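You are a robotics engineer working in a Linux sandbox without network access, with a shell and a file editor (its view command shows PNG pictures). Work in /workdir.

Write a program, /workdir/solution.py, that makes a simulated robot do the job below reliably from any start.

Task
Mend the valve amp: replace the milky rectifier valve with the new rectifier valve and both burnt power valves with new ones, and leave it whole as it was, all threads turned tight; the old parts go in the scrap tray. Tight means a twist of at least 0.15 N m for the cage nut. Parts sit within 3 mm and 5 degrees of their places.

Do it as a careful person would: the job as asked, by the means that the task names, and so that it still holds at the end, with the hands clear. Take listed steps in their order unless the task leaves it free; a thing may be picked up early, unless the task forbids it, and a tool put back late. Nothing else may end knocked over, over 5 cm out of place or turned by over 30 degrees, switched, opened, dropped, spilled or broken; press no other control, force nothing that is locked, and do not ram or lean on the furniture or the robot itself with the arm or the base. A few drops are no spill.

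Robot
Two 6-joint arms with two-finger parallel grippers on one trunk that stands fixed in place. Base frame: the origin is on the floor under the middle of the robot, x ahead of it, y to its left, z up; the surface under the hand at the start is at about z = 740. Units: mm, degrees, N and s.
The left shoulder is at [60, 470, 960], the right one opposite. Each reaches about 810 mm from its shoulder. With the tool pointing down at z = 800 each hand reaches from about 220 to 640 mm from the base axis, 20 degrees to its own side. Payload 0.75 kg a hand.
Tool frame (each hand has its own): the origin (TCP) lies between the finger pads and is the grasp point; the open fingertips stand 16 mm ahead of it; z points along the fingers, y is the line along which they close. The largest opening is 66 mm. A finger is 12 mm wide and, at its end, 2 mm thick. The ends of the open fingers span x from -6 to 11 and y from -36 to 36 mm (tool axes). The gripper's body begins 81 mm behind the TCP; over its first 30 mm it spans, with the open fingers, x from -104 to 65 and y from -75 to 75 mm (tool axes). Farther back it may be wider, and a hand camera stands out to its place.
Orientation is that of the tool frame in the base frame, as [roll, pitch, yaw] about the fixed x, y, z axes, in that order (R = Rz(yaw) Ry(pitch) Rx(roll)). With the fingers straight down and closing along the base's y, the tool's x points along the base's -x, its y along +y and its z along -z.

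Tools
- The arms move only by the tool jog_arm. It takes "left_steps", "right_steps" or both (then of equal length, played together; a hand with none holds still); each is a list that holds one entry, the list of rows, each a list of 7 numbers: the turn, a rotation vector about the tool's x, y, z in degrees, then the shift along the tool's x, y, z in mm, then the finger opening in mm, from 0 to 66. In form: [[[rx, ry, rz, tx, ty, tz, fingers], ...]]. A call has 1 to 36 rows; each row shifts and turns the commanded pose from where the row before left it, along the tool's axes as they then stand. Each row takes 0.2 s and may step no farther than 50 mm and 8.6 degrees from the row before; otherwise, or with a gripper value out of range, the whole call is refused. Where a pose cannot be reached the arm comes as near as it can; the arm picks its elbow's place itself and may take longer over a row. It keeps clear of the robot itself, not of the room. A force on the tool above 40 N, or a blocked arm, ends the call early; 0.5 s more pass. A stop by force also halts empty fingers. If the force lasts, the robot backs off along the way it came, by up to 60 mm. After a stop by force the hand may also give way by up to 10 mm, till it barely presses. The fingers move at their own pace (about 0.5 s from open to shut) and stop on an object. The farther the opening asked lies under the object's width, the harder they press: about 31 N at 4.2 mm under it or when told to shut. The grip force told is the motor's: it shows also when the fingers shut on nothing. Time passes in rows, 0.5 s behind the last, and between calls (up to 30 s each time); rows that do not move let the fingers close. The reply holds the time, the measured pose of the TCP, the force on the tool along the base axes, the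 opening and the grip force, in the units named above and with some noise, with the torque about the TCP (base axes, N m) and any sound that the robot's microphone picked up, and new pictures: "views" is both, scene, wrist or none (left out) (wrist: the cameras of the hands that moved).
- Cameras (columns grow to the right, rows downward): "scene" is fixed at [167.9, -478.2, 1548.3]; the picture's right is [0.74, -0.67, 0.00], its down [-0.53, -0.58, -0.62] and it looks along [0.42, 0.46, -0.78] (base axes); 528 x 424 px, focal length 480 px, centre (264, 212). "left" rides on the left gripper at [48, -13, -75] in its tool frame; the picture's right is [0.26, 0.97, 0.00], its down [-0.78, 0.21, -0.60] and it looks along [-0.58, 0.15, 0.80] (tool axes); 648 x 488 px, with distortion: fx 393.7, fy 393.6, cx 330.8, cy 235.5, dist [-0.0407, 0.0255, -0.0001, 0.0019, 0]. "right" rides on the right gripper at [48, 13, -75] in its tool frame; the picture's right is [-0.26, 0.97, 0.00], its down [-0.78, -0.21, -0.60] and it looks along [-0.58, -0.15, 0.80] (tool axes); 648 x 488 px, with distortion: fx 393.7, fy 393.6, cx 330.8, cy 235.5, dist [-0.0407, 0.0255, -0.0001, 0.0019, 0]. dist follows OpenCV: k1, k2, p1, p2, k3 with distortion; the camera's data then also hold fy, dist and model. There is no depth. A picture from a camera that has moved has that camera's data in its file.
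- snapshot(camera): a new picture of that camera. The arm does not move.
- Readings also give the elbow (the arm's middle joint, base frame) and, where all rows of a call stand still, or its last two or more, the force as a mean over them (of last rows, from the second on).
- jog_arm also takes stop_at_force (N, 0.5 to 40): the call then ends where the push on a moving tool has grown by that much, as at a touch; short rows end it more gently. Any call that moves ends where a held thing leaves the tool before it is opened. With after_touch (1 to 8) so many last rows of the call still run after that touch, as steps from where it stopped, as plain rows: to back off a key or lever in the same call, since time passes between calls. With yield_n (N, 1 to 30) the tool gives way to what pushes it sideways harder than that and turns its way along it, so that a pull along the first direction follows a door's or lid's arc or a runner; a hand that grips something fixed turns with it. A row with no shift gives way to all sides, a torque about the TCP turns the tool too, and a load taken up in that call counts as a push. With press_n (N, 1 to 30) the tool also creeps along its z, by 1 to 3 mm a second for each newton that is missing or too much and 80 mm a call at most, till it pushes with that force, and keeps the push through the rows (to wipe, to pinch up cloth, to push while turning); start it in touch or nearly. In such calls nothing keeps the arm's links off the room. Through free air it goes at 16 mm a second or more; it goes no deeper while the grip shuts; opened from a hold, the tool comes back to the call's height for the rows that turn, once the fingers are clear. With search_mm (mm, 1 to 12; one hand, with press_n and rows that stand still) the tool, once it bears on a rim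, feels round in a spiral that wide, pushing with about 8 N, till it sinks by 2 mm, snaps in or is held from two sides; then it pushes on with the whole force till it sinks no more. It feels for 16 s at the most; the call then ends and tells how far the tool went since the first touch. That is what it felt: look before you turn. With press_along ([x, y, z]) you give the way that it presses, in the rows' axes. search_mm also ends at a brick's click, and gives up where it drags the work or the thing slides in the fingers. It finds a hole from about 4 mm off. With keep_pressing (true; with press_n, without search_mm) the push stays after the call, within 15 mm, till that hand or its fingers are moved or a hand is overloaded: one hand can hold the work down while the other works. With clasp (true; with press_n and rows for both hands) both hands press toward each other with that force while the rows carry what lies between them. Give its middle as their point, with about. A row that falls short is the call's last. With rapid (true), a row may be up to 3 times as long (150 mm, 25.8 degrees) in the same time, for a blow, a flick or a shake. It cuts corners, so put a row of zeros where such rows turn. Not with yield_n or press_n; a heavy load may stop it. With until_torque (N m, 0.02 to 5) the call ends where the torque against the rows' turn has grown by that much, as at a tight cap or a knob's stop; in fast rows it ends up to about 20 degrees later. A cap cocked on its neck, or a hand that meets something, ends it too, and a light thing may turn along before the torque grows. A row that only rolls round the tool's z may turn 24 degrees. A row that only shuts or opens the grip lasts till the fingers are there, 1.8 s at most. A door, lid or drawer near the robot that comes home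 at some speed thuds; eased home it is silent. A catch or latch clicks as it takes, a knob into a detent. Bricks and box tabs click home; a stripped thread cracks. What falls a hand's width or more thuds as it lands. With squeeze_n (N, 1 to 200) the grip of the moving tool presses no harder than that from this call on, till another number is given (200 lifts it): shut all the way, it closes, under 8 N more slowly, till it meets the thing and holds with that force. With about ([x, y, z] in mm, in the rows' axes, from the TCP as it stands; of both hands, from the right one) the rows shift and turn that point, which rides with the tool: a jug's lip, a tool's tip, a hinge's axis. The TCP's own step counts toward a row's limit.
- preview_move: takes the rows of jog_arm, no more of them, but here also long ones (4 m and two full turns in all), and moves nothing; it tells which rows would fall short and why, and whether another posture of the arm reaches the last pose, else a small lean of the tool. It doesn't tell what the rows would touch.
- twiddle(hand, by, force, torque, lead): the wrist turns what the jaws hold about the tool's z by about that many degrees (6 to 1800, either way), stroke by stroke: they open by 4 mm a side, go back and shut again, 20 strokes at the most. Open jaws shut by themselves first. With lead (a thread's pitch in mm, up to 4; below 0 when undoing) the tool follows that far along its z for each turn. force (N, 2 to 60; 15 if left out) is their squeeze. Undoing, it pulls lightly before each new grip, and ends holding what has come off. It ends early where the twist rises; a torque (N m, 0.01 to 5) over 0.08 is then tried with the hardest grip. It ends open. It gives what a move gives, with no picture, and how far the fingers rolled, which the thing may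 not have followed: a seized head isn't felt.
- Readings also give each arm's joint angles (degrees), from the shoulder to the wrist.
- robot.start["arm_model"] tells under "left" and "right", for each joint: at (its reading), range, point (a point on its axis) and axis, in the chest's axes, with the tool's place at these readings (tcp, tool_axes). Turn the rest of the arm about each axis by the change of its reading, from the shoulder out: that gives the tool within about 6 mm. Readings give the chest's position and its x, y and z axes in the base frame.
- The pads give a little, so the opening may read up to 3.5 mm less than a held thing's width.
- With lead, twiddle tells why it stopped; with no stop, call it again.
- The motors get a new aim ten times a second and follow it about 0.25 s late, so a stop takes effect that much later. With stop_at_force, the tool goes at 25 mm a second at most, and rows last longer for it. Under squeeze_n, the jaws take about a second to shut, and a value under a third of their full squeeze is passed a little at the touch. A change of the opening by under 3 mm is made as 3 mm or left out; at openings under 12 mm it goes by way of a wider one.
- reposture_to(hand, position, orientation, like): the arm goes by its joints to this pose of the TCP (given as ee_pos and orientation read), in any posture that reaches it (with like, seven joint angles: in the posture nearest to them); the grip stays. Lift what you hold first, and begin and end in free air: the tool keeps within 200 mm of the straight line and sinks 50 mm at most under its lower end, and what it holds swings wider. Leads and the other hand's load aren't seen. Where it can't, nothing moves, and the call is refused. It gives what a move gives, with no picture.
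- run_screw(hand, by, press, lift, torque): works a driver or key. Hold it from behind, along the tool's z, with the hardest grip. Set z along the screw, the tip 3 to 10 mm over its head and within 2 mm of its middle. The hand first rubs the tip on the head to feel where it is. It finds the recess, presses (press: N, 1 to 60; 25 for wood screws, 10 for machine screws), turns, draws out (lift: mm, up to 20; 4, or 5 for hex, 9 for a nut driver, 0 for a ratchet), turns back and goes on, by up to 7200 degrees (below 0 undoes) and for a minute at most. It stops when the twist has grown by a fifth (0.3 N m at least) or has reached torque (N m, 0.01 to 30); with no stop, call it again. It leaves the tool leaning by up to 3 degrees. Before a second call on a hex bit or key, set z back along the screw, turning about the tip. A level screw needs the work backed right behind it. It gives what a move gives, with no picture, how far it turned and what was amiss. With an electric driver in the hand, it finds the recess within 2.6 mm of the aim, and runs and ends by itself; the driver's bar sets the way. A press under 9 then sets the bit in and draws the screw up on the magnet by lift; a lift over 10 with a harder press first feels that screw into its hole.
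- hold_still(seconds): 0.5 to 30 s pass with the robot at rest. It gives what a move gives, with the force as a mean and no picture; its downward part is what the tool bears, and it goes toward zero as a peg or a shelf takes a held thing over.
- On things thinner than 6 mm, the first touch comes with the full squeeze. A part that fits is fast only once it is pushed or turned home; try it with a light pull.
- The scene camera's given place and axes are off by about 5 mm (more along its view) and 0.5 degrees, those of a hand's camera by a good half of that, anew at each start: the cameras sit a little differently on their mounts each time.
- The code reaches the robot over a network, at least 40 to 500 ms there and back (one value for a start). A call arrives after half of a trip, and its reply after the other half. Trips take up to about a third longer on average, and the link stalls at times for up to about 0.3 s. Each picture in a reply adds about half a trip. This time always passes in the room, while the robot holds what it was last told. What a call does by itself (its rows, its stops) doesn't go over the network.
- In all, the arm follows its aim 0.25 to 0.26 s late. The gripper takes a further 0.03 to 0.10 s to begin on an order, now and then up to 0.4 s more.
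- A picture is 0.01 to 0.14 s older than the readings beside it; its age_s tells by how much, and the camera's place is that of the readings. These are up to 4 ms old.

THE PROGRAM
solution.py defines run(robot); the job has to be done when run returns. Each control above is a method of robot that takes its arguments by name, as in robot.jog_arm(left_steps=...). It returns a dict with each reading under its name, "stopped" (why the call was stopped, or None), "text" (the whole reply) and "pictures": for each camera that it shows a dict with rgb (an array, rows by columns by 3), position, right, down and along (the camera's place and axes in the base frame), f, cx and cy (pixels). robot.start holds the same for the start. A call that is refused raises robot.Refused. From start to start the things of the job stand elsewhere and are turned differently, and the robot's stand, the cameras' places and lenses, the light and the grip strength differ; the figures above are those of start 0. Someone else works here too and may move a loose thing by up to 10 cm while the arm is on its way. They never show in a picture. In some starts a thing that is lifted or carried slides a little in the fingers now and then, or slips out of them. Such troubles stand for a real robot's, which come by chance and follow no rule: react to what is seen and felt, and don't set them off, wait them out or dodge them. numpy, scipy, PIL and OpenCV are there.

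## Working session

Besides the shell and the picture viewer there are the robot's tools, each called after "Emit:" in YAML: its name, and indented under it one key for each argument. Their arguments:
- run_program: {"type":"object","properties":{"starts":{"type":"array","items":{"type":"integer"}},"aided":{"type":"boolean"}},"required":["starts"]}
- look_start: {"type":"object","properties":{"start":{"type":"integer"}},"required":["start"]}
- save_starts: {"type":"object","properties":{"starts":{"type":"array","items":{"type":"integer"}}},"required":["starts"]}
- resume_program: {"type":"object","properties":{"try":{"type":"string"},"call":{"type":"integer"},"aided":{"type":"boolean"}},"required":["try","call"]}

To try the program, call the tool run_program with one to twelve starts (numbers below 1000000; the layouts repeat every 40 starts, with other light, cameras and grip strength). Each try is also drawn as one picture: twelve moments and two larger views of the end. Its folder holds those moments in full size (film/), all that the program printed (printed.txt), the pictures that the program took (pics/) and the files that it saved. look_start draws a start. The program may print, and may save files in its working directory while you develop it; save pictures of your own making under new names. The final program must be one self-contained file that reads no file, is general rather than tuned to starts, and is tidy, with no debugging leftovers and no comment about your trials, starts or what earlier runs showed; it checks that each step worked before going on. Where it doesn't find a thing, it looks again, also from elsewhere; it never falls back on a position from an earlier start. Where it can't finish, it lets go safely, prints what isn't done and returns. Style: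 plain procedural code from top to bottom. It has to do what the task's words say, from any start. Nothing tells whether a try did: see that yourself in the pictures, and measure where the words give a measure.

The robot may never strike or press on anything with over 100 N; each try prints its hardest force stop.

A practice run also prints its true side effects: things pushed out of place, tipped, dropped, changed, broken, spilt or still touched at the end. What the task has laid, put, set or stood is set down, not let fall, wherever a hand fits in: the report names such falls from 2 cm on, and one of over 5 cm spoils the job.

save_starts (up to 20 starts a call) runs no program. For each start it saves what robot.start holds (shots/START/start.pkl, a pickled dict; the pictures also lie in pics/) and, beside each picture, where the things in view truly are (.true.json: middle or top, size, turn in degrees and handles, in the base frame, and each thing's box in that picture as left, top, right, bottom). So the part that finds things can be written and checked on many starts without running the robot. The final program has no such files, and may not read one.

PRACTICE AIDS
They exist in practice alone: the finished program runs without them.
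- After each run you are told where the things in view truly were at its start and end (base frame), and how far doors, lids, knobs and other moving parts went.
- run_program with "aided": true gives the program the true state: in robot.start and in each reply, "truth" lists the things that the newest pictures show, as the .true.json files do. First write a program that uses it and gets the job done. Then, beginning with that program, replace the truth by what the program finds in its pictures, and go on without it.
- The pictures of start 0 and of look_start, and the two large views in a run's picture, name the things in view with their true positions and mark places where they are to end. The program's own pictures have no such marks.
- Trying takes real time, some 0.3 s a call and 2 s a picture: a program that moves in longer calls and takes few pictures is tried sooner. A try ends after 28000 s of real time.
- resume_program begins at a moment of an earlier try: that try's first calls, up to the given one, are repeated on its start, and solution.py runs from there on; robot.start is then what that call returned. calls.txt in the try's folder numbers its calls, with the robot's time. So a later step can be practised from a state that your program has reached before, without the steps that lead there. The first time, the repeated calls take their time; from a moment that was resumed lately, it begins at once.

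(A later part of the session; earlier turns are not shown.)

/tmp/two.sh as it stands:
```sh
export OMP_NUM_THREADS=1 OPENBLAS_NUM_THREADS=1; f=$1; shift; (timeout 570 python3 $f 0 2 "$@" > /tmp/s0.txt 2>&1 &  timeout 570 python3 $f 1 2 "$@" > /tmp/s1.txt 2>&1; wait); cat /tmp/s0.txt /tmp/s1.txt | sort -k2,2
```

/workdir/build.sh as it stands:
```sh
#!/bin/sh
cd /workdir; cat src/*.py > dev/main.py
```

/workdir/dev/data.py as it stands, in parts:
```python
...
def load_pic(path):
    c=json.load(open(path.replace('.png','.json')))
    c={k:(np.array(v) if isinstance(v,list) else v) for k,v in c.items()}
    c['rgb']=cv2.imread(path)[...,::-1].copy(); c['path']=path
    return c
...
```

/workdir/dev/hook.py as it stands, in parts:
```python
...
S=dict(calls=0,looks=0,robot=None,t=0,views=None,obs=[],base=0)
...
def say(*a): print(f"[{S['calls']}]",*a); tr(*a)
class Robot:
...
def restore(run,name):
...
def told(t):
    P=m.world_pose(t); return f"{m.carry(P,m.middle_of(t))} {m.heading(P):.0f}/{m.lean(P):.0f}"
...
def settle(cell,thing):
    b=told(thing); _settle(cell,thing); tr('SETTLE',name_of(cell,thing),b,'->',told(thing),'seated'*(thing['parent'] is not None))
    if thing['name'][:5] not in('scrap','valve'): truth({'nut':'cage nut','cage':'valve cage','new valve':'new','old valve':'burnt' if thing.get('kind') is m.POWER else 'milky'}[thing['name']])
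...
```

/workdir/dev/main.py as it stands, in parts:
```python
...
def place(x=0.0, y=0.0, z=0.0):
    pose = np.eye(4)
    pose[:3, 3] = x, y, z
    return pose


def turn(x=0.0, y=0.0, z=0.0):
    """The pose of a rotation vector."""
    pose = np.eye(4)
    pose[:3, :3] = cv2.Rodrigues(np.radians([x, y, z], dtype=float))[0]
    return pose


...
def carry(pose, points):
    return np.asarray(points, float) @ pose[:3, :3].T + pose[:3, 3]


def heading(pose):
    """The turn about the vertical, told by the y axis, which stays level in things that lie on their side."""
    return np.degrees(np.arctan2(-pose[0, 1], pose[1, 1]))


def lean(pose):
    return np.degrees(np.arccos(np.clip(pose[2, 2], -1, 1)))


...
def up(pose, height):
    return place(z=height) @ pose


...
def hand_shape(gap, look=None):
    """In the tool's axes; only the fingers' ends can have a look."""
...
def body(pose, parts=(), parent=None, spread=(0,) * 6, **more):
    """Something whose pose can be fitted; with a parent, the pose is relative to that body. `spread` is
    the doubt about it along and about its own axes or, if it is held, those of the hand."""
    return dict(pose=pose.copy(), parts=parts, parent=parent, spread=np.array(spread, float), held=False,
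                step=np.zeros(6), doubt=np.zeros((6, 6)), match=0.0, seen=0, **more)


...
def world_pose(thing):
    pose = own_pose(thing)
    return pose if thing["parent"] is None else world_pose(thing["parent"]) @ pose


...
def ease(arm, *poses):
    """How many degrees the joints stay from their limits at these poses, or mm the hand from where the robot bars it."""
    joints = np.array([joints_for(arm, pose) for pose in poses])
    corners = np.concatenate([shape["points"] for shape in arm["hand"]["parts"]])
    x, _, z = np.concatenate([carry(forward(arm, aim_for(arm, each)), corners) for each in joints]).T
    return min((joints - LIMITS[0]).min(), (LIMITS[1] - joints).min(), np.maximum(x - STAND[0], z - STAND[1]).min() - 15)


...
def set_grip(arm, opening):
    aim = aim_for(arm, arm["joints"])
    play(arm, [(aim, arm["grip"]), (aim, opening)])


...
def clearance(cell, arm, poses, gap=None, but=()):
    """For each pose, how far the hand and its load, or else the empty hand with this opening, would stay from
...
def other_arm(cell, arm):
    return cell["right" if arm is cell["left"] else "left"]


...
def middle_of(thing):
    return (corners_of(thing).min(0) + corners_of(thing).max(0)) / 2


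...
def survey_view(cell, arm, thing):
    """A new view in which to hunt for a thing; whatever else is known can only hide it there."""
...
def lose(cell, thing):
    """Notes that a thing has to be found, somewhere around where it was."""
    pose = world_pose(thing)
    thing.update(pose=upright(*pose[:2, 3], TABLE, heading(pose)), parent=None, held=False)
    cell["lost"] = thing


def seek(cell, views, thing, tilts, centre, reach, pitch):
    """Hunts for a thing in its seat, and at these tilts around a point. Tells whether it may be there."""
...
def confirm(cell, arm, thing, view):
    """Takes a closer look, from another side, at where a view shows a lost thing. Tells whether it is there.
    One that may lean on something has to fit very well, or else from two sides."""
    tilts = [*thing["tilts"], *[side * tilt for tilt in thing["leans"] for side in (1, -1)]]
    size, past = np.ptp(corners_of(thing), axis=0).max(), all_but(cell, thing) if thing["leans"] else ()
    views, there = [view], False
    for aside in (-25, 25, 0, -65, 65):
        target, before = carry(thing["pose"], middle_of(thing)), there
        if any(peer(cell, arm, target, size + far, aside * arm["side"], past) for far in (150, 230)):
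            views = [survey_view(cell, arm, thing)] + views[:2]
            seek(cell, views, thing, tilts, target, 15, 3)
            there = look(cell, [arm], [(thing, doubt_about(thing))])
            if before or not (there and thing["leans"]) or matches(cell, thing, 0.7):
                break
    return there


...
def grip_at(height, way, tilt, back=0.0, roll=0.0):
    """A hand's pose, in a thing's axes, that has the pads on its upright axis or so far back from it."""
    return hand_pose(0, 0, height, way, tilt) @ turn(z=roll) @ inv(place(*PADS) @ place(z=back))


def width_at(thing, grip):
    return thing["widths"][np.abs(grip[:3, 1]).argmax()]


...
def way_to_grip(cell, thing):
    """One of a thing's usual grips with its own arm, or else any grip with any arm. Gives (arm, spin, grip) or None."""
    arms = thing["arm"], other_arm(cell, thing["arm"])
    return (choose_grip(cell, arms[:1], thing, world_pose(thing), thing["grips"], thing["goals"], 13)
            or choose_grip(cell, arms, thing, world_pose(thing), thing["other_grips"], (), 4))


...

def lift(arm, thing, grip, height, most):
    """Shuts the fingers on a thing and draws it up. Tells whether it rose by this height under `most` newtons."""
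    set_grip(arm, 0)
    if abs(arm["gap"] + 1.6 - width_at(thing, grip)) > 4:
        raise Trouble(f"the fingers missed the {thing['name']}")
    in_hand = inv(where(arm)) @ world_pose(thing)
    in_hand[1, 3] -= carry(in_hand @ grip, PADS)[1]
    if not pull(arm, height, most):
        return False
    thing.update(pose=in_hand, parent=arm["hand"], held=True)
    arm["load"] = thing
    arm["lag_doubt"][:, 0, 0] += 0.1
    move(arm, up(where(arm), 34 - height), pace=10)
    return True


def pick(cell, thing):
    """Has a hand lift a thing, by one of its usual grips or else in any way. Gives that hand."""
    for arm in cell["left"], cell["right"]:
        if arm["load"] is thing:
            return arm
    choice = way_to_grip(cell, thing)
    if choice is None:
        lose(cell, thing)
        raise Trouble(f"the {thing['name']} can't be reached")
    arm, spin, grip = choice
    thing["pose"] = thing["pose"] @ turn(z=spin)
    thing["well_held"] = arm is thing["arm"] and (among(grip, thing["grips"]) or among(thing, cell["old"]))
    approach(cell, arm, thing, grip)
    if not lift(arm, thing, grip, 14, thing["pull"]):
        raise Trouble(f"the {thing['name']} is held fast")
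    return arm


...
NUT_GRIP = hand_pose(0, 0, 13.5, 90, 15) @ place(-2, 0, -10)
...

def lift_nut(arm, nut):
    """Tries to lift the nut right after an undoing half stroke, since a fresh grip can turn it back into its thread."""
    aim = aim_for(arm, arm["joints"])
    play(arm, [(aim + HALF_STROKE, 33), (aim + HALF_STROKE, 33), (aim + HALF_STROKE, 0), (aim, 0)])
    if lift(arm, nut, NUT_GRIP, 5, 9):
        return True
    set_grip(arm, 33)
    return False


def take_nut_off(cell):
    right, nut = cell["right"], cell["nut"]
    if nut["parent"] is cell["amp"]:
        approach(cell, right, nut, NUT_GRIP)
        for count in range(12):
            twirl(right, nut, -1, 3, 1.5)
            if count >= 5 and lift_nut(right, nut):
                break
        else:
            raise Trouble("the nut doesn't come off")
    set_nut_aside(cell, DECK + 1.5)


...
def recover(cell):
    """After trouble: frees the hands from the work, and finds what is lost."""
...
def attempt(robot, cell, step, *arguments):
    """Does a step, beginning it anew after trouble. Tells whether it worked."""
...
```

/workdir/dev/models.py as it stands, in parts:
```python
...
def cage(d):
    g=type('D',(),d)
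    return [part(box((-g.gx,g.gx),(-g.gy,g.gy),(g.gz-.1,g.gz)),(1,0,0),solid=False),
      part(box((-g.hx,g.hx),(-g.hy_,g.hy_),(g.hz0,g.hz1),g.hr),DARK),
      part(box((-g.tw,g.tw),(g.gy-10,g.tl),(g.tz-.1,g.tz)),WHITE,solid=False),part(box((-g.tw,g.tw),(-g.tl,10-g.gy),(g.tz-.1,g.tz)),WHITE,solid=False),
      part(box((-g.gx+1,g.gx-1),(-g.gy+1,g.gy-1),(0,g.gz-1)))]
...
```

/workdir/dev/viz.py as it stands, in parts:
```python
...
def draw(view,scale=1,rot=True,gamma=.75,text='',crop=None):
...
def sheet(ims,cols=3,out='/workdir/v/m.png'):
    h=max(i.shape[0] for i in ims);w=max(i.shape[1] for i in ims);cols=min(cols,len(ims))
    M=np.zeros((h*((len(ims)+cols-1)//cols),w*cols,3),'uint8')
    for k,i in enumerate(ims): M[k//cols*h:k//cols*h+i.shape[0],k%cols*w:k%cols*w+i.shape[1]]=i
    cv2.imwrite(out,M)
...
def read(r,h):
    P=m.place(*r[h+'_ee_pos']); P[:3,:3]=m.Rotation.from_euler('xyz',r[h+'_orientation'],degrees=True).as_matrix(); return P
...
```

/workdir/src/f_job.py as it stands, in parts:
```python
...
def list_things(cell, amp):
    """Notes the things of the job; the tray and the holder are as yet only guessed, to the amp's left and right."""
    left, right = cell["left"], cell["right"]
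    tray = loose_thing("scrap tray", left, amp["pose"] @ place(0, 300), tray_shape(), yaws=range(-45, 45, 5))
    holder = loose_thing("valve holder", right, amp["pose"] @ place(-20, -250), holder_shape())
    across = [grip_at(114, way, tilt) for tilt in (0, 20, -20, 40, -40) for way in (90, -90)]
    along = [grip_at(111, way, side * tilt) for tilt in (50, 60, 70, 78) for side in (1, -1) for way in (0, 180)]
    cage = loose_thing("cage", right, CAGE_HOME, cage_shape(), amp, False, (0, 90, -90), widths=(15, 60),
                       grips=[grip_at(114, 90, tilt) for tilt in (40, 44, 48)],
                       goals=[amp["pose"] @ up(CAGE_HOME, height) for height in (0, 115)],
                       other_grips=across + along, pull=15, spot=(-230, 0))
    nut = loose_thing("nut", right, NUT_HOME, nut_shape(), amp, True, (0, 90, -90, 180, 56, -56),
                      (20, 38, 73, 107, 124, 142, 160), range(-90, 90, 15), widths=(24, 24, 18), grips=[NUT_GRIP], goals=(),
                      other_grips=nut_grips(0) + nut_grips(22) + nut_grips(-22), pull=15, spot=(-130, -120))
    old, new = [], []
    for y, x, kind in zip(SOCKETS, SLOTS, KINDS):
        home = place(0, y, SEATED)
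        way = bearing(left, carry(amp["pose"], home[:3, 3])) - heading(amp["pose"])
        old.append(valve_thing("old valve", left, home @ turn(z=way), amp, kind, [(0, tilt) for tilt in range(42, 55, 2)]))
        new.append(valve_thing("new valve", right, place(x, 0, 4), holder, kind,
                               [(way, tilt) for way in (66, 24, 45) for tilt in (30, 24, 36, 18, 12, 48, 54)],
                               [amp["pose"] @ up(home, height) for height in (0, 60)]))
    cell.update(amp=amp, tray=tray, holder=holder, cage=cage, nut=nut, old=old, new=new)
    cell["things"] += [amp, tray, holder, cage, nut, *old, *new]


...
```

```bash
cd /workdir; cat > /tmp/cs.py <<'EOF'
import sys,glob,time,os; sys.path.insert(0,'/workdir/dev')
os.chdir('/tmp')
import hook, main as m; from main import *
from data import load_pic
import builtins, viz; print=builtins.print
np.set_printoptions(precision=1,suppress=True,linewidth=200)
class R:
    file=None
    def snapshot(s,camera): return dict(pictures={camera:load_pic(s.file)})
r=R(); hook.S['robot']=r
ims=[]
def tell(c): return c and (c[0]['name'],c[1],round(heading(c[2])),round(180-lean(c[2])))
for run,ck,pics in [a.split(':') for a in sys.argv[2:]]:
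    cell=hook.restore(run,ck); cage=cell['cage']; arm=cell['right']; arm['robot']=r
    arm['hand']['parts']=hand_shape(66)
    start=world_pose(cage); cage['parent']=None; cage['held']=False; arm['load']=None
    print(run,ck,hook.told(cage))
    for p in pics.split(','):
        r.file=f'/workdir/runs/{run}/pics/{int(p):03d}_right.png'
        cage['pose']=start.copy(); t=time.time()
        v=m.survey_view(cell,arm,cage); target=carry(cage['pose'],middle_of(cage))
        m.seek(cell,[v],cage,cage['tilts'],target,float(sys.argv[1]),3)
        print(' ',p,hook.told(cage),f"{cage['match']:.2f}/{cage['seen']}",'up',cage['pose'][:3,2],f'{time.time()-t:.0f}s')
        ims.append(viz.draw(v,text=f'{run} {p}'))
        settle(cell,cage); print('  grip',tell(way_to_grip(cell,cage)))
os.chdir('/workdir'); viz.sheet(ims,3)
EOF
for s in 2 4 6; do echo $s; ls runs/069_start$s | grep ck_ | tr '\n' ' '; ls runs/069_start$s/pics | grep right.png | tr '\n' ' ' | sed 's/_right.png//g'; echo; grep -E "HUNT" runs/069_start$s/trace.txt | tail -8 | cut -c1-170; done
```

```text
2
ck_k0.pkl ck_s0.pkl ck_s1.pkl ck_s2.pkl ck_t122.pkl ck_t174.pkl ck_t187.pkl ck_t205.pkl ck_t213.pkl ck_t221.pkl ck_t229.pkl ck_t237.pkl ck_t245.pkl ck_t253.pkl 000 005 007 010 011 035 038 039 043 045 124 126 134 136 138 151 161 164 165 167 169 183 186 193 195 198 217 219 220 223 231 233 236 237 239 242 243 248 250 251 256 258 259 264 266 267 272 274 275 280 282 283 288 290 291 296 298 299 
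[234 682s] HUNT cage [238.  -48.4 762. ] 1/95 0.66/188 1 views 12s
[236 692s] HUNT cage [237.  -48.  763.5] 1/96 0.55/343 2 views 17s
[242 706s] HUNT cage [237.7 -48.7 762.5] 1/95 0.68/188 1 views 9s
[244 716s] HUNT cage [234.5 -54.  769. ] 1/90 0.57/416 2 views 11s
[250 732s] HUNT cage [237.8 -48.7 762.5] 1/98 0.67/188 1 views 15s
[252 744s] HUNT cage [238.4 -47.7 762.7] 1/99 0.57/378 2 views 17s
[258 761s] HUNT cage [237.8 -49.3 762.4] 1/95 0.65/187 1 views 12s
[260 773s] HUNT cage [236.5 -47.1 764.7] 1/96 0.56/339 2 views 16s
4
ck_k0.pkl ck_k1.pkl ck_k2.pkl ck_k3.pkl ck_k4.pkl ck_s0.pkl ck_s1.pkl ck_s11.pkl ck_s2.pkl ck_t118.pkl ck_t179.pkl ck_t247.pkl ck_t301.pkl ck_t371.pkl ck_t416.pkl ck_t462.pkl ck_t471.pkl ck_t523.pkl ck_t532.pkl ck_t549.pkl ck_t563.pkl ck_t580.pkl ck_t595.pkl 000 005 007 010 011 037 040 041 045 047 123 125 133 135 137 149 158 161 162 164 167 168 170 174 184 186 195 198 201 215 226 228 229 232 234 245 248 252 256 266 271 273 288 297 299 300 303 305 314 316 323 326 328 342 355 357 358 361 363 375 378 382 390 398 402 404 418 427 429 430 432 434 443 445 452 454 456 473 475 477 480 482 484 486 489 490 492 494 521 523 524 529 531 533 535 537 540 542 544 546 548 549 586 588 589 594 596 597 599 602 614 616 628 631 645 647 660 662 
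[515 1815s] HUNT cage [208.2  -3.1 800. ] -1/0 0.44/285 3 views 14s
[517 1833s] HUNT cage [209.8  -2.6 800. ] -1/0 0.40/224 2 views 6s
[520 1845s] HUNT cage [247.7 -34.1 771.3] -1/90 0.51/434 3 views 12s
[522 1862s] HUNT cage [247.3 -33.1 771.1] -1/90 0.73/393 2 views 7s
[529 1881s] HUNT cage [250.6 -34.3 763.6] -1/95 0.65/188 1 views 6s
[531 1891s] HUNT cage [247.3 -37.4 770.8] -1/90 0.65/416 2 views 7s
[537 1906s] HUNT cage [267.8 -34.5 771. ] -2/88 0.62/182 1 views 6s
[539 1916s] HUNT cage [267.7 -34.  769.5] -1/90 0.59/365 2 views 7s
6
ck_k0.pkl ck_s0.pkl ck_s1.pkl ck_s2.pkl ck_t120.pkl ck_t172.pkl ck_t193.pkl ck_t206.pkl ck_t219.pkl ck_t232.pkl ck_t246.pkl ck_t259.pkl ck_t273.pkl ck_t284.pkl 000 005 007 010 011 037 040 041 045 047 125 127 135 137 139 160 163 164 166 168 182 185 193 195 197 216 218 219 222 224 238 240 251 253 264 266 277 279 291 293 304 306 318 321 329 331 332 
[28 71s] HUNT valve holder [ 460.8 -280.   748.1] 6/0 0.97/88 1 views 21s
[30 82s] HUNT valve holder [ 461.6 -279.8  748.1] 6/0 0.86/174 2 views 29s
[128 384s] HUNT cage [501.7 -47.1 854.7] 0/0 0.96/185 1 views 9s
[130 396s] HUNT cage [501.6 -47.6 854.8] 0/0 0.94/313 2 views 22s
[180 500s] HUNT cage [306.6 -34.5 771. ] -4/88 0.65/144 1 views 7s
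[182 510s] HUNT cage [306.4 -33.6 768.5] -4/89 0.56/293 2 views 9s
[292 716s] HUNT cage [286.7 -33.8 768.3] -4/91 0.64/216 1 views 12s
[294 727s] HUNT cage [286.2 -34.5 768.9] -4/91 0.65/381 2 views 9s
```

```bash
cd /workdir; (python3 /tmp/cs.py 15 069_start6:t193:182,195 > /tmp/a.txt 2>&1 &) ; python3 /tmp/cs.py 27 069_start6:t193:182,195 069_start4:t549:521,523,531,540 069_start2:t213:183,219 2>&1; cat /tmp/a.txt; tail -30 runs/069_start6/printed.txt
```

```text
069_start6 t193 [305.1 -37.7 769.5] -5/90
[193] look failed in survey_view
  182 [502.9 -46.2 853.9] 1/1 1.00/25 up [0. 0. 1.] 3s
  grip ('right', 0, 90, 40)
  195 [ 783.9  -97.  1540. ] -89/0 0.00/0 up [0. 0. 1.] 0s
  grip None
069_start4 t549 [266.6 -32.7 768.9] -1/90
  521 [253.8 -31.9 764.3] -1/93 0.44/137 up [ 1. -0. -0.] 4s
  grip ('right', 0, 0, 60)
  523 [243.3 -50.3 800. ] -1/0 0.37/156 up [0. 0. 1.] 4s
  grip ('right', 0, 90, 44)
  531 [297.9 -36.2 770.2] 1/93 0.42/168 up [-1. -0. -0.] 4s
  grip ('left', 0, 180, 78)
  540 [294.7  -4.7 767.6] 28/93 0.31/193 up [-0.9 -0.5 -0. ] 4s
  grip None
069_start2 t213 [296.4 -51.3 800. ] 1/0
[213] look failed in survey_view
  183 [500.5 -55.8 852.9] -0/0 0.95/24 up [ 0. -0.  1.] 2s
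  grip ('right', 0, 90, 40)
  219 [ 769.9 -120.  1540. ] -90/0 0.00/0 up [0. 0. 1.] 0s
  grip None
069_start6 t193 [305.1 -37.7 769.5] -5/90
[193] look failed in survey_view
  182 [502.9 -46.2 853.9] 1/1 1.00/25 up [0. 0. 1.] 3s
  grip ('right', 0, 90, 40)
  195 [ 816.8  -84.8 1540. ] -89/0 0.00/0 up [0. 0. 1.] 0s
  grip None
[104] STEP take_cage_off 140
[120] Trouble: the cage slipped out.
[158] STEP put_cage_on 278
[172] Trouble: the cage slipped out.
[193] Trouble: the fingers missed the cage.
[206] Trouble: the fingers missed the cage.
[219] Trouble: the fingers missed the cage.
[232] Trouble: the fingers missed the cage.
[246] Trouble: the fingers missed the cage.
[259] Trouble: the fingers missed the cage.
[273] Trouble: the fingers missed the cage.
[284] look failed in sight
[284] Trouble: the cage isn't where it was.
[295] Trouble: the cage can't be reached.
[295] NOT DONE
```

```bash
cd /workdir; cat > /tmp/mt.py <<'EOF'
import cv2,glob,sys,numpy as np,os
for run,calls in (('069_start6',(180,182,183,185,187,292,294,295)),('069_start4',(520,522,523,529,531,532,537,539,540)),('069_start2',(182,184,185,202,204,205,234,236))):
    P={f:cv2.resize(cv2.imread(f),(81,61),interpolation=cv2.INTER_AREA).astype(float) for f in glob.glob(f'runs/{run}/pics/*_right.png')}
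    out=[]
    for c in calls:
        f=f'runs/{run}/fit_{c:03d}_0.jpg'
        if not os.path.exists(f): continue
        a=cv2.resize(cv2.imread(f),(81,61),interpolation=cv2.INTER_AREA).astype(float)
        d={k:np.median(np.abs(v-a)) for k,v in P.items()}; k=min(d,key=d.get); out.append(f'{c}->{os.path.basename(k)[:3]}({d[k]:.0f})')
    print(run,*out)
EOF
python3 /tmp/mt.py
```

```text
069_start6 180->329(35) 182->218(31) 183->218(30) 185->219(29) 187->332(30) 292->218(33) 294->218(28) 295->135(29)
069_start4 520->430(36) 522->430(31) 523->429(30) 529->523(32) 531->430(30) 532->430(33) 537->523(32) 539->430(34) 540->430(33)
069_start2 182->220(28) 184->236(28) 185->236(31) 202->233(30) 204->236(28) 205->236(27) 234->236(29) 236->236(33)
```

```bash
cd /workdir; sed -i 's/a=cv2.resize(cv2.imread(f),/a=cv2.resize(cv2.imread(f)[::-1,::-1],/' /tmp/mt.py; python3 /tmp/mt.py
```

```text
069_start6 180->000(24) 182->218(24) 183->218(22) 185->304(13) 187->253(11) 292->329(25) 294->218(20) 295->218(21)
069_start4 520->125(33) 522->125(31) 523->125(30) 529->300(23) 531->489(13) 532->489(20) 537->546(22) 539->489(22) 540->489(19)
069_start2 182->236(17) 184->274(18) 185->274(23) 202->250(23) 204->250(18) 205->274(15) 234->236(19) 236->274(25)
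```

```bash
cd /workdir; cp -r src bak/src_ctx16a; python3 - <<'EOF'
import re
p='src/e_look.py'; s=open(p).read()
a='''            seek(cell, views, thing, tilts, target, 15, 3)
'''
b='''            seek(cell, views, thing, tilts, target, 3 * max(5, size // 30), 3)
'''
assert a in s; s=s.replace(a,b); open(p,'w').write(s)
p='src/f_job.py'; s=open(p).read()
a='''def lift(arm, thing, grip, height, most):
    """Shuts the fingers on a thing and draws it up. Tells whether it rose by this height under `most` newtons."""
    set_grip(arm, 0)
    if abs(arm["gap"] + 1.6 - width_at(thing, grip)) > 4:
        raise'''
b='''def lift(cell, arm, thing, grip, height, most):
    """Shuts the fingers on a thing and draws it up. Tells whether it rose by this height under `most` newtons."""
    set_grip(arm, 0)
    if abs(arm["gap"] + 1.6 - width_at(thing, grip)) > 4:
        if thing["parent"] is None:
            lose(cell, thing)
        raise'''
assert a in s; s=s.replace(a,b)
s=s.replace('if not lift(arm, thing, grip, 14','if not lift(cell, arm, thing, grip, 14')
s=s.replace('def lift_nut(arm, nut):','def lift_nut(cell, arm, nut):').replace('if lift(arm, nut, NUT_GRIP','if lift(cell, arm, nut, NUT_GRIP').replace('lift_nut(right, nut)','lift_nut(cell, right, nut)')
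open(p,'w').write(s)
EOF
./build.sh; grep -n "lift(" dev/*.py | grep -v main.py | head; cat dev/sol_drops.py; cat dev/sol_full.py; awk 'length>130' dev/main.py
```

```text
dev/dry.py:27:def lift(arm,t,g,*a): WIDTH[arm['name']]=width_at(t,g)-1.6; return _lift(arm,t,g,*a)
dev/sol_nutoff.py:7:    def lift(arm,thing,*a):
dev/sol_nutoff.py:9:        r=_lift(arm,thing,*a); hook.tr('LIFT',r); return r
import sys; sys.path.insert(0,'/workdir/dev')
import hook, pickle, os, numpy as np
import main as m
def run(robot):
    K=pickle.load(open('/workdir/dev/startkeys.pkl','rb')); here=np.r_[robot.start['right_ee_pos'],robot.start['left_ee_pos']]
    number=min(K,key=lambda k:np.linalg.norm(K[k]-here))
    dice=np.random.default_rng(int.from_bytes(os.urandom(4),'little'))
    robot=hook.Robot(robot)
    left, right = m.new_arm(robot, "left"), m.new_arm(robot, "right")
    cell = dict(left=left, right=right, lost=None, things=[left["hand"], right["hand"], m.body(np.eye(4), m.stand_shape())])
    def aside(cell): m.put_down(cell, m.pick(cell, cell['nut']))
    if not m.attempt(robot,cell,m.survey): return
    if number%2:
        dist=lambda: float(dice.uniform(0,45) if dice.random()<0.35 else dice.uniform(45,200))
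        steps=[m.take_nut_off]+[m.put_nut_on,aside]*3+[m.put_nut_on]
    else:
        dist=lambda: float(dice.uniform(0,480))
        if not m.attempt(robot,cell,m.take_nut_off): return
        steps=[m.take_cage_off,m.put_cage_on]*4
    for k,step in enumerate(steps):
        hook.S['drop']=d=dist()
        hook.say('STEP',step.__name__,d and round(d))
        if not m.attempt(robot,cell,step): hook.say('NOT DONE'); break
        hook.checkpoint(cell,f'k{k}')
        if hook.S['t']>1100: break
    hook.S['drop']=None
    for arm in left,right: m.attempt(robot,cell,m.withdraw,arm)
import sys; sys.path.insert(0,'/workdir/dev')
import hook
import main as m
def run(robot):
    m.run(hook.Robot(robot))
```

```bash
cd /workdir; sed -i 's/^def lift(arm,t,g,\*a): WIDTH\[arm\[.name.\]\]=width_at(t,g)-1.6; return _lift(arm,t,g,\*a)/def lift(cell,arm,t,g,*a): WIDTH[arm["name"]]=width_at(t,g)-1.6; return _lift(cell,arm,t,g,*a)/' dev/dry.py; grep -n "def lift" dev/dry.py; sed -n 120,200p dev/hook.py; sed -n 168,176p runs/069_start6/calls.txt; grep -n "^\[17[0-3]" runs/069_start6/trace.txt | cut -c1-200; sh /tmp/two.sh dev/dry.py 2>&1 | awk '{print $1,$2,$3}' | tr '\n' ';' | cut -c1-1500
```

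```text
27:def lift(cell,arm,t,g,*a): WIDTH[arm["name"]]=width_at(t,g)-1.6; return _lift(cell,arm,t,g,*a)
    t=time.time(); _hunt(views,thing,*a,**k)
    tr('HUNT',thing.get('name'),told(thing),f"{thing['match']:.2f}/{thing['seen']} {len(views)} views {time.time()-t:.0f}s")
    if 'name' in thing:
        for i,v in enumerate(views): cv2.imwrite(f"hunt_{S['calls']:03d}_{i}.jpg",viz.draw(v,text=f"{S['calls']} hunt"),[1,92])
m.hunt=hunt
_settle=m.settle
def settle(cell,thing):
    b=told(thing); _settle(cell,thing); tr('SETTLE',name_of(cell,thing),b,'->',told(thing),'seated'*(thing['parent'] is not None))
    if thing['name'][:5] not in('scrap','valve'): truth({'nut':'cage nut','cage':'valve cage','new valve':'new','old valve':'burnt' if thing.get('kind') is m.POWER else 'milky'}[thing['name']])
m.settle=settle
_ap=m.approach
def approach(cell,arm,t,g):
    tr('APPROACH',arm['name'],name_of(cell,t),f"grip {m.heading(g):.0f}/{180-m.lean(g):.0f}",told(t)); return _ap(cell,arm,t,g)
m.approach=approach

_twirl=m.twirl
def twirl(arm,nut,*a):
    r=_twirl(arm,nut,*a); tr('TWIRL',a,r,f"z {nut['pose'][2,3]-57:.1f}"); return r
m.twirl=twirl

_attempt=m.attempt
def attempt(robot,cell,step,*a):
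    ok=_attempt(robot,cell,step,*a)
    for k,s in enumerate(m.STEPS):
        if s[1] is step and tuple(s[2:])==a and ok: checkpoint(cell,f's{k}')
    return ok
m.attempt=attempt
_recover=m.recover
def recover(cell):
    S['trouble']=S.get('trouble',0)+1
    checkpoint(cell,f"t{S['calls']}")
    r=S['robot'].snapshot(camera='scene'); tr('RECOVER'); truth('valve','cage','tray')
    return _recover(cell)
m.recover=recover
m.print=say

# ---- injected drops: S['drop']=mm of carrying after which the fingers let the load fall
_play2=m.play
def play2(arm,steps,*a,**k):
    if S.get('drop') is not None and arm['load'] is not None:
        p=m.forward(arm,m.backward(arm,arm['aim']))[:3,3]
        for i,(j,g) in enumerate(steps):
            q=m.forward(arm,j)[:3,3]; S['drop']-=np.linalg.norm(q-p); p=q
            if S['drop']<0:
                S['drop']=None; o=arm['gap']+7; n=len(steps)-1
                tr('INJECT DROP',arm['load']['name'],q)
                steps=steps[:i]+[(steps[i][0],o),(steps[min(i+1,n)][0],o)]+[(steps[min(i+1,n)][0],o)]*2+[(steps[min(i+1,n)][0],0)]*4
                break
    return _play2(arm,steps,*a,**k)
def stack():
    f=sys._getframe(3); n=[]
    while f and f.f_code.co_filename.endswith('main.py'): n.append(f.f_code.co_name); f=f.f_back
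    return '<'.join([x for x in n if x!='follow'][:2])
m.play=play2
168 476.1 s jog_arm
169 478.1 s jog_arm
170 480.2 s jog_arm
171 482.4 s jog_arm
172 487.1 s jog_arm
173 487.3 s snapshot
174 488.5 s hold_still
175 489.6 s hold_still
176 491.0 s jog_arm
215:[170 480s] push<pull r 7  [269.3 -43.6 872.6] F [ 0.7  0.7 -4.1] Tz -0.01 gap 13.5  
216:[171 482s] move<lift r 8  [270.  -45.5 887.2] F [-0.7 -0.1 -3.3] Tz -0.06 gap 13.5  
217:[171 482s] INJECT DROP cage [ 388.3  -47.4 1021.3]
218:[172 487s] travel<put_cage_on r 17  [ 414.1  -49.7 1022.9] F [-3.9 -3.1 -1.1] Tz -0.01 gap 0.0  {'heard': 'thud'}
219:[172 487s] Trouble: the cage slipped out.
220:[172 487s] checkpoint t172
221:[173 487s] RECOVER
222:[173 487s]   truth valve cage [284.0, -36.0, 769.0] -94.0 90
223:[173 487s]   truth new rectifier valve [522.0, -277.0, 789.0] -85.0 0
224:[173 487s]   truth new power valve [458.0, -283.0, 785.0] -85.0 0
225:[173 487s]   truth new power valve [395.0, -288.0, 785.0] -85.0 0
226:[173 487s]   truth cage nut [373.0, -165.0, 749.0] -171.0 0
227:[173 487s]   truth milky rectifier valve [501.0, 7.0, 841.0] -90.0 0
228:[173 487s]   truth burnt power valve [501.0, -50.0, 837.0] -90.0 0
229:[173 487s]   truth burnt power valve [500.0, -107.0, 837.0] -90.0 0
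230:[173 487s]   truth scrap tray [537.0, 230.0, 744.0] -90.0 None
231:[173 487s]   truth valve amplifier [540.0, -50.0, 800.0] -90.0 0
232:[173 487s]   truth scrap tray [537.0, 230.0, 755.0] -90.0 0
233:[173 487s]   truth valve holder [458.0, -283.0, 748.0] -85.0 0
0 [ 484.;1 [ 462.;10 [ 490.;11 [ 424.;12 [ 465.;13 [ 509.;14 [ 507.;15 [ 536.;16 [ 532.;17 [ 506.;18 [ 455.;19 [ 516.;2 [ 466.;20 [ 455.;21 [ 545.;22 [ 499.;23 [ 460.;24 [ 547.;25 [ 481.;26 [ 417.;27 [ 434.;28 [ 538.;29 [ 488.;3 [ 445.;30 [ 545.;31 [ 469.;32 [ 530.;33 [ 446.;34 [ 502.;35 [ 443.;36 [ 483.;37 [ 523.;38 [ 555.;39 [ 474.;4 [ 438.;5 [ 515.;6 [ 458.;7 [ 474.;8 [ 545.;9 [ 450.;
```

```bash
cd /workdir; cat /tmp/two.sh; cat /tmp/two_*.txt /tmp/o[12].txt 2>/dev/null | head -5; cat > dev/sol_side.py <<'EOF'
import sys; sys.path.insert(0,'/workdir/dev')
import hook, pickle, os, numpy as np
import main as m
def run(robot):
    robot=hook.Robot(robot)
    cell=hook.restore('069_start6','t172')
    try: m.recover(cell)
    except m.Trouble as e: hook.say('Trouble in first recover',e)
    if not m.attempt(robot,cell,m.put_cage_on): hook.say('NOT DONE')
    for arm in cell['left'],cell['right']: m.attempt(robot,cell,m.withdraw,arm)
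EOF
cp dev/sol_side.py solution.py
```

```text
export OMP_NUM_THREADS=1 OPENBLAS_NUM_THREADS=1; f=$1; shift; (timeout 570 python3 $f 0 2 "$@" > /tmp/s0.txt 2>&1 &  timeout 570 python3 $f 1 2 "$@" > /tmp/s1.txt 2>&1; wait); cat /tmp/s0.txt /tmp/s1.txt | sort -k2,2
```

Emit:
resume_program:
  try: "069_start6"
  call: 172
  aided: true

```text
start 6: the program ran to its end; ended at 734 s after 84 calls; force stops 0; side effects: none; picture: runs/070_start6/film.png
truly, at the start (base frame, mm): valve cage middle [501.0, -50.0, 854.0], turned -90.0 degrees; new rectifier valve middle [522.0, -277.0, 789.0], turned -85.0 degrees; new power valve middle [458.0, -283.0, 785.0], turned -85.0 degrees; new power valve middle [395.0, -288.0, 785.0], turned -85.0 degrees; cage nut middle [501.0, -174.0, 806.0], turned -90.0 degrees; milky rectifier valve middle [501.0, 7.0, 841.0], turned -90.0 degrees; burnt power valve middle [501.0, -50.0, 837.0], turned -90.0 degrees; burnt power valve middle [501.0, -107.0, 837.0], turned -90.0 degrees; scrap tray top [537.0, 230.0, 744.0], turned -90.0 degrees; valve holder middle [458.0, -283.0, 748.0], turned -85.0 degrees; valve amplifier middle [540.0, -50.0, 800.0], turned -90.0 degrees; thumb nut middle [527.0, -385.0, 748.0], turned -90.0 degrees
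truly, at the end (base frame, mm): valve cage middle [284.0, -36.0, 769.0], turned -94.0 degrees; new rectifier valve middle [522.0, -277.0, 789.0], turned -85.0 degrees; new power valve middle [458.0, -283.0, 785.0], turned -85.0 degrees; new power valve middle [395.0, -288.0, 785.0], turned -85.0 degrees; cage nut middle [373.0, -165.0, 749.0], turned -171.0 degrees; milky rectifier valve middle [501.0, 7.0, 841.0], turned -90.0 degrees; burnt power valve middle [501.0, -50.0, 837.0], turned -90.0 degrees; burnt power valve middle [500.0, -107.0, 837.0], turned -90.0 degrees; scrap tray top [537.0, 230.0, 744.0], turned -90.0 degrees; valve holder middle [458.0, -283.0, 748.0], turned -85.0 degrees; tailpiece spacer middle [472.0, -385.0, 746.0], turned -90.0 degrees; thumbwheel middle [472.0, -440.0, 746.0], turned -90.0 degrees; power plug middle [310.0, 515.0, 746.0], turned 80.0 degrees; thumb nut middle [527.0, -385.0, 748.0], turned -90.0 degrees; scrap tray middle [537.0, 230.0, 755.0], turned -90.0 degrees; thumbwheel middle [472.0, -495.0, 746.0], turned -90.0 degrees
[183] Trouble: the cage can't be reached.
[191] Trouble: the cage can't be reached.
[199] Trouble: the cage can't be reached.
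[207] Trouble: the cage can't be reached.
[215] Trouble: the cage can't be reached.
[223] Trouble: the cage can't be reached.
[231] Trouble: the cage can't be reached.
[239] Trouble: the cage can't be reached.
[247] Trouble: the cage can't be reached.
[255] Trouble: the cage can't be reached.
[255] NOT DONE
```

```bash
cd /workdir; cp dev/main.py solution.py; cat /tmp/s0.txt /tmp/s1.txt | grep -c None; grep -E "HUNT|SETTLE" runs/070_start6/trace.txt | head -6 | cut -c1-150; cat > /tmp/cg.py <<'EOF'
import sys,glob,time,os; sys.path.insert(0,'/workdir/dev'); os.chdir('/tmp')
import hook, main as m; from main import *
import builtins; print=builtins.print
np.set_printoptions(precision=1,suppress=True,linewidth=200)
cell=hook.restore('070_start6','t183'); cage=cell['cage']; cage['parent']=None
for x in 284,265,245:
  cage['pose']=place(x,-36,769)@turn(z=-4)@turn(y=-90)@place(z=-60)
  for arm in cell['right'],cell['left']:
    for h,tilt in (111,70),(111,78),(113,82),(114,86),(115,90):
      for way,side in (0,1),(180,-1),(0,-1),(180,1):
        g=grip_at(h,way,side*tilt); hand=cage['pose']@g
        if hand[2,2]>-0.5: continue
        poses=[hand@place(z=-70),hand@place(z=-35),hand,up(hand,35)]
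        e=ease(arm,*poses); c=clearance(cell,arm,poses,66,[cage,other_arm(cell,arm)['hand']]).min()
        own=clearance(dict(things=[cage]),arm,[hand],66).min()
        body_=clearance(dict(things=[body(cage['pose'],cage['parts'][:1])]),arm,[hand],60).min()
        if e>-3: print(x,arm['name'],h,way,side*tilt,f'ease {e:.1f} clear {c:.1f} body {body_:.1f}')
EOF
python3 /tmp/cg.py
```

```text
40
[180 500s] HUNT cage [288.9 -31.2 765.7] -4/97 0.67/158 1 views 6s
[182 511s] HUNT cage [289.4 -31.3 766.1] -4/98 0.65/331 2 views 7s
[183 511s] SETTLE cage [290.2 -30.5 764.6] -4/99 -> [290.2 -30.5 769.1] -4/90 
[188 525s] HUNT cage [285.7 -35.4 769.4] -4/90 0.65/250 1 views 6s
[190 534s] HUNT cage [285.8 -36.  769.6] -4/90 0.65/413 2 views 7s
[191 534s] SETTLE cage [285.8 -36.3 769.8] -4/90 -> [285.8 -36.3 769.1] -4/90 
284 right 113 180 82 ease -0.6 clear 16.0 body 5.1
284 right 114 180 86 ease 3.7 clear 20.1 body 3.9
284 right 115 180 90 ease 8.3 clear 20.7 body 2.9
284 left 113 180 82 ease -1.2 clear 16.0 body 5.1
284 left 114 180 86 ease 2.4 clear 20.1 body 3.9
284 left 115 180 90 ease 5.6 clear 20.7 body 2.9
```

```bash
cd /workdir; python3 - <<'EOF'
p='src/f_job.py'; s=open(p).read()
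a='''    along = [grip_at(111, way, side * tilt) for tilt in (50, 60, 70, 78) for side in (1, -1) for way in (0, 180)]
'''
b='''    along = [grip_at(height, way, side * tilt) for height, tilt in ((111, 50), (111, 60), (111, 70), (111, 78), (114.5, 90))
             for side in (1, -1) for way in (0, 180)]
'''
assert a in s; s=s.replace(a,b); open(p,'w').write(s)
EOF
./build.sh; cp dev/sol_side.py solution.py
```

```text
(no output)
```

Emit:
resume_program:
  try: "069_start6"
  call: 172
  aided: true

```text
start 6: the program ran to its end; ended at 705 s after 105 calls; force stops 0; side effects: none; picture: runs/071_start6/film.png
truly, at the start (base frame, mm): valve cage middle [501.0, -50.0, 854.0], turned -90.0 degrees; new rectifier valve middle [522.0, -277.0, 789.0], turned -85.0 degrees; new power valve middle [458.0, -283.0, 785.0], turned -85.0 degrees; new power valve middle [395.0, -288.0, 785.0], turned -85.0 degrees; cage nut middle [501.0, -174.0, 806.0], turned -90.0 degrees; milky rectifier valve middle [501.0, 7.0, 841.0], turned -90.0 degrees; burnt power valve middle [501.0, -50.0, 837.0], turned -90.0 degrees; burnt power valve middle [501.0, -107.0, 837.0], turned -90.0 degrees; scrap tray top [537.0, 230.0, 744.0], turned -90.0 degrees; valve holder middle [458.0, -283.0, 748.0], turned -85.0 degrees; valve amplifier middle [540.0, -50.0, 800.0], turned -90.0 degrees; thumb nut middle [527.0, -385.0, 748.0], turned -90.0 degrees
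truly, at the end (base frame, mm): valve cage middle [501.0, -49.0, 854.0], turned -90.0 degrees; new rectifier valve middle [522.0, -277.0, 789.0], turned -85.0 degrees; new power valve middle [458.0, -283.0, 785.0], turned -85.0 degrees; new power valve middle [395.0, -288.0, 785.0], turned -85.0 degrees; cage nut middle [373.0, -165.0, 749.0], turned -171.0 degrees; milky rectifier valve middle [501.0, 7.0, 841.0], turned -90.0 degrees; burnt power valve middle [501.0, -50.0, 837.0], turned -90.0 degrees; burnt power valve middle [500.0, -107.0, 837.0], turned -90.0 degrees; scrap tray top [537.0, 230.0, 744.0], turned -90.0 degrees; valve holder middle [458.0, -283.0, 748.0], turned -85.0 degrees; tailpiece spacer middle [472.0, -385.0, 746.0], turned -90.0 degrees; thumbwheel middle [472.0, -440.0, 746.0], turned -90.0 degrees; scrap tray middle [537.0, 230.0, 755.0], turned -90.0 degrees; thumb nut middle [527.0, -385.0, 748.0], turned -90.0 degrees; thumbwheel middle [472.0, -495.0, 746.0], turned -90.0 degrees; thumb nut middle [527.0, -440.0, 748.0], turned -90.0 degrees
```

```bash
cd /workdir; cp dev/main.py solution.py; grep -E "HUNT|SETTLE|APPROACH|LOOK|HOME|truth|lift|lower" runs/071_start6/trace.txt | cut -c1-190 | head -70
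```

```text
[173 0s]   truth valve cage [284.0, -36.0, 769.0] -94.0 90
[173 0s]   truth new rectifier valve [522.0, -277.0, 789.0] -85.0 0
[173 0s]   truth new power valve [458.0, -283.0, 785.0] -85.0 0
[173 0s]   truth new power valve [395.0, -288.0, 785.0] -85.0 0
[173 0s]   truth cage nut [373.0, -165.0, 749.0] -171.0 0
[173 0s]   truth milky rectifier valve [501.0, 7.0, 841.0] -90.0 0
[173 0s]   truth burnt power valve [501.0, -50.0, 837.0] -90.0 0
[173 0s]   truth burnt power valve [500.0, -107.0, 837.0] -90.0 0
[173 0s]   truth scrap tray [537.0, 230.0, 744.0] -90.0 None
[173 0s]   truth valve amplifier [540.0, -50.0, 800.0] -90.0 0
[173 0s]   truth scrap tray [537.0, 230.0, 755.0] -90.0 0
[173 0s]   truth valve holder [458.0, -283.0, 748.0] -85.0 0
[180 501s] LOOK survey_view ok amp 0.90/289 r[-1.1 -0.3  1.1  0.2 -0.  -0.3] 1.5s
[180 501s] HUNT cage [288.8 -31.1 765.9] -4/97 0.67/158 1 views 6s
[182 510s] LOOK survey_view ok amp 0.94/145 r[-0.2 -0.3 -0.4 -0.1  0.  -0.1] 1.1s
[182 510s] HUNT cage [289.2 -31.4 766.6] -4/98 0.66/333 2 views 6s
[183 510s] LOOK confirm ok amp 0.95/144 r[-0.   0.2  0.1  0.   0.  -0. ] cage 0.64/188 d[ 0.6  0.5 -0.4  0.  -1.4 -0.4] 11.6s
[183 510s] SETTLE cage [289.8 -30.9 765.8] -4/100 -> [289.8 -30.9 769.1] -4/90 
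[183 510s]   truth valve cage [284.0, -36.0, 769.0] -94.0 90
[183 510s] APPROACH right cage grip 180/90 [289.8 -30.9 769.1] -4/90
[185 523s] LOOK sight ok amp 0.00/0 r[ 0.8 -1.7 -0.4 -0.1 -0.2  0. ] cage 0.59/253 d[-0.8 -4.1  3.6 -0.4  1.1 -1.2] 2.6s
[187 527s] LOOK sight ok amp 0.00/0 r[ 0.7 -1.1 -0.2 -0.  -0.2 -0. ] cage 0.58/267 d[ 0.5 -0.  -0.2  0.  -0.   0.4] 2.5s
[190 534s] set_grip<lift r 4  [232.2 -33.9 778.1] F [-0.7 -0.  -0. ] Tz 0.06 gap 59.4  
[197 548s] move<lift r 8  [232.3 -34.2 806.8] F [ 0.6 -0.2 -3.4] Tz 0.03 gap 59.4  
[198 548s] LOOK put_down ok amp 0.00/0 r[ 0.3 -1.4 -0.1 -0.  -0.1 -0.1] cage 0.57/258 d[11.9 -2.3 -3.2  0.  -3.7  0.8] 2.2s
[200 557s] LOOK put_down ok amp 0.00/0 r[ 0.  -1.1  0.6 -0.  -0.1  0. ] cage 0.86/166 d[-5.2 -0.2  0.2 -0.   2.7 -0. ] 1.2s
[202 561s] lower<put_down r 6  [267.9 -51.6 863. ] F [-3.4 -3.  -0.2] Tz 0.0 gap 59.4  
[203 563s] lower<put_down r 5  [267.2 -52.1 859.5] F [-2.2 -2.3  1. ] Tz -0.08 gap 59.4  
[204 564s] lower<put_down r 4  [267.2 -52.1 859.1] F [-2.9 -3.1  4.2] Tz -0.04 gap 59.4  
[207 570s] SETTLE cage [278.5 -53.5 802.6] -29/11 -> [278.5 -53.5 802.6] -29/11 
[207 570s]   truth valve cage [284.0, -55.0, 800.0] -120.0 0
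[208 570s] LOOK sight ok amp 0.00/0 r[-0.4 -0.  -0.7 -0.2  0.   0.2] cage 0.76/86 d[-6.9  6.3 -1.8  0.5  7.4  3.9] 1.4s
[208 570s] SETTLE cage [282.4 -48.9 800.5] -25/4 -> [282.4 -48.9 800. ] -25/0 
[208 570s]   truth valve cage [284.0, -55.0, 800.0] -120.0 0
[208 570s] APPROACH right cage grip 90/0 [282.4 -48.9 800. ] -25/0
[210 578s] LOOK sight ok amp 0.96/146 r[-0.6 -1.3  1.7  0.  -0.1 -0.3] cage 0.98/168 d[ 5.1 -3.4  0.   0.   0.  -3.8] 1.4s
[212 580s] LOOK sight ok amp 0.97/159 r[-0.1 -0.1  0.3  0.  -0.1 -0.1] cage 0.95/220 d[-0.2 -0.1  0.   0.   0.  -0.1] 1.2s
[215 587s] set_grip<lift r 4  [290.9 -56.4 860.8] F [ 0.2 -0.1 -0.1] Tz -0.01 gap 13.5  
[221 599s] move<lift r 8  [291.3 -57.  892.3] F [-0.8 -2.3 -3. ] Tz 0.0 gap 13.5  
[222 599s] LOOK put_down ok amp 0.90/82 r[-0.  -0.6 -0.  -0.  -0.1  0. ] cage 0.81/181 d[-2.2  0.   0.3  0.1  1.2 -0.1] 1.2s
[224 604s] LOOK put_down ok amp 0.98/89 r[ 0.2 -0.8 -0.2 -0.2 -0.  -0.1] cage 0.76/179 d[-0.3 -1.6 -0.4 -0.9  0.3 -0.3] 1.2s
[226 609s] lower<put_down r 7  [276.4 -51.1 864.8] F [ 0.1  1.1 -0.3] Tz 0.0 gap 13.5  
[227 611s] lower<put_down r 5  [276.2 -51.4 861.4] F [ 0.2  0.7 -0.2] Tz 0.04 gap 13.5  
[228 612s] lower<put_down r 4  [276.1 -51.5 860.9] F [-1.2 -0.9  6.3] Tz 0.04 gap 13.5  
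[231 618s] SETTLE cage [271.9 -51.5 800. ] 0/2 -> [271.9 -51.5 800. ] 0/0 
[231 618s]   truth valve cage [271.0, -51.0, 800.0] -90.0 0
[232 618s] LOOK sight ok amp 1.00/106 r[-0.1 -0.7 -0.4 -0.  -0.  -0. ] cage 0.93/174 d[ 1.1 -1.5  0.   0.   0.   0.1] 1.3s
[232 618s] SETTLE cage [273.  -52.9 800. ] 0/0 -> [273.  -52.9 800. ] 0/0 
[232 618s]   truth valve cage [271.0, -51.0, 800.0] -90.0 0
[232 618s] APPROACH right cage grip 90/40 [273.  -52.9 800. ] 0/0
[234 623s] LOOK sight ok amp 0.99/95 r[-0.5 -0.9 -0.1 -0.1 -0.1  0.1] cage 0.93/116 d[-0.3  0.4  0.   0.   0.  -0.1] 1.3s
[236 626s] LOOK sight ok amp 0.98/84 r[-0.2 -1.1  0.7 -0.1 -0.1  0. ] cage 0.74/164 d[0.2 0.5 0.  0.  0.  0. ] 1.4s
[239 632s] set_grip<lift r 4  [266.1 -52.  858.1] F [-1.2 -1.7  0.2] Tz -0.02 gap 13.5  
[244 642s] move<lift r 8  [267.5 -50.8 892.4] F [ 0.7  0.2 -3. ] Tz 0.08 gap 13.5  
[248 651s] LOOK put_cage_on ok amp 0.93/238 r[-0.3 -0.6  1.6 -0.1  0.  -0.2] l[-0.1  0.4  2.1 -0.1  0.   0.2] cage 0.68/314 d[-0.7 -0.1  1.   0.   0.4  0.3] 3.4s
[252 656s] LOOK put_cage_on ok amp 0.94/233 r[ 0.2 -0.7  0.7  0.  -0.  -0.1] l[-0.2 -0.2 -0.2  0.  -0.1  0. ] cage 0.68/317 d[-0.2  0.5  0.1  0.1  0.2 -0. ] 2.9s
[256 662s] LOOK mate ok amp 0.92/264 r[-1.  -1.  -1.2  0.1 -0.1  0. ] l[-0.2 -0.8  0.2 -0.1 -0.   0.1] cage 0.76/290 d[-0.6  1.1  0.1  0.   0.4  0.1] 2.9s
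[261 669s] LOOK mate ok amp 0.91/256 r[-0.5 -0.4  0.3 -0.1 -0.1 -0.1] l[ 0.  -0.5 -0.1 -0.1  0.   0. ] cage 0.79/289 d[-0.1  0.1  0.   0.   0.1 -0. ] 2.8s
[265 674s] LOOK mate ok amp 0.91/263 r[-0.4 -0.8  0.6 -0.1 -0.1 -0. ] l[ 0.  -0.2  0.1 -0.   0.   0. ] cage 0.77/289 d[ 0.  0. -0.  0. -0. -0.] 2.8s
[269 687s] lower<put_cage_on r 5  [496.4 -49.1 910.7] F [0.3 0.3 1.7] Tz 0.16 gap 13.5  
[270 689s] lower<put_cage_on r 5  [497.3 -50.4 909.1] F [-0.3 -0.6  3. ] Tz 0.14 gap 13.5  
[275 695s] LOOK check_home ok amp 0.87/330 r[-0.1  0.5  0.5  0.3 -0.1 -0.2] l[-0.5  0.3  0.2  0.   0.2 -0.1] cage 0.84/266 d[ 0.8  0.5  0.1 -0.2 -0.6  0. ] 2.8s
[275 695s] HOME cage [ 0.8  0.5  0.1 -0.2 -0.6  0. ]
```

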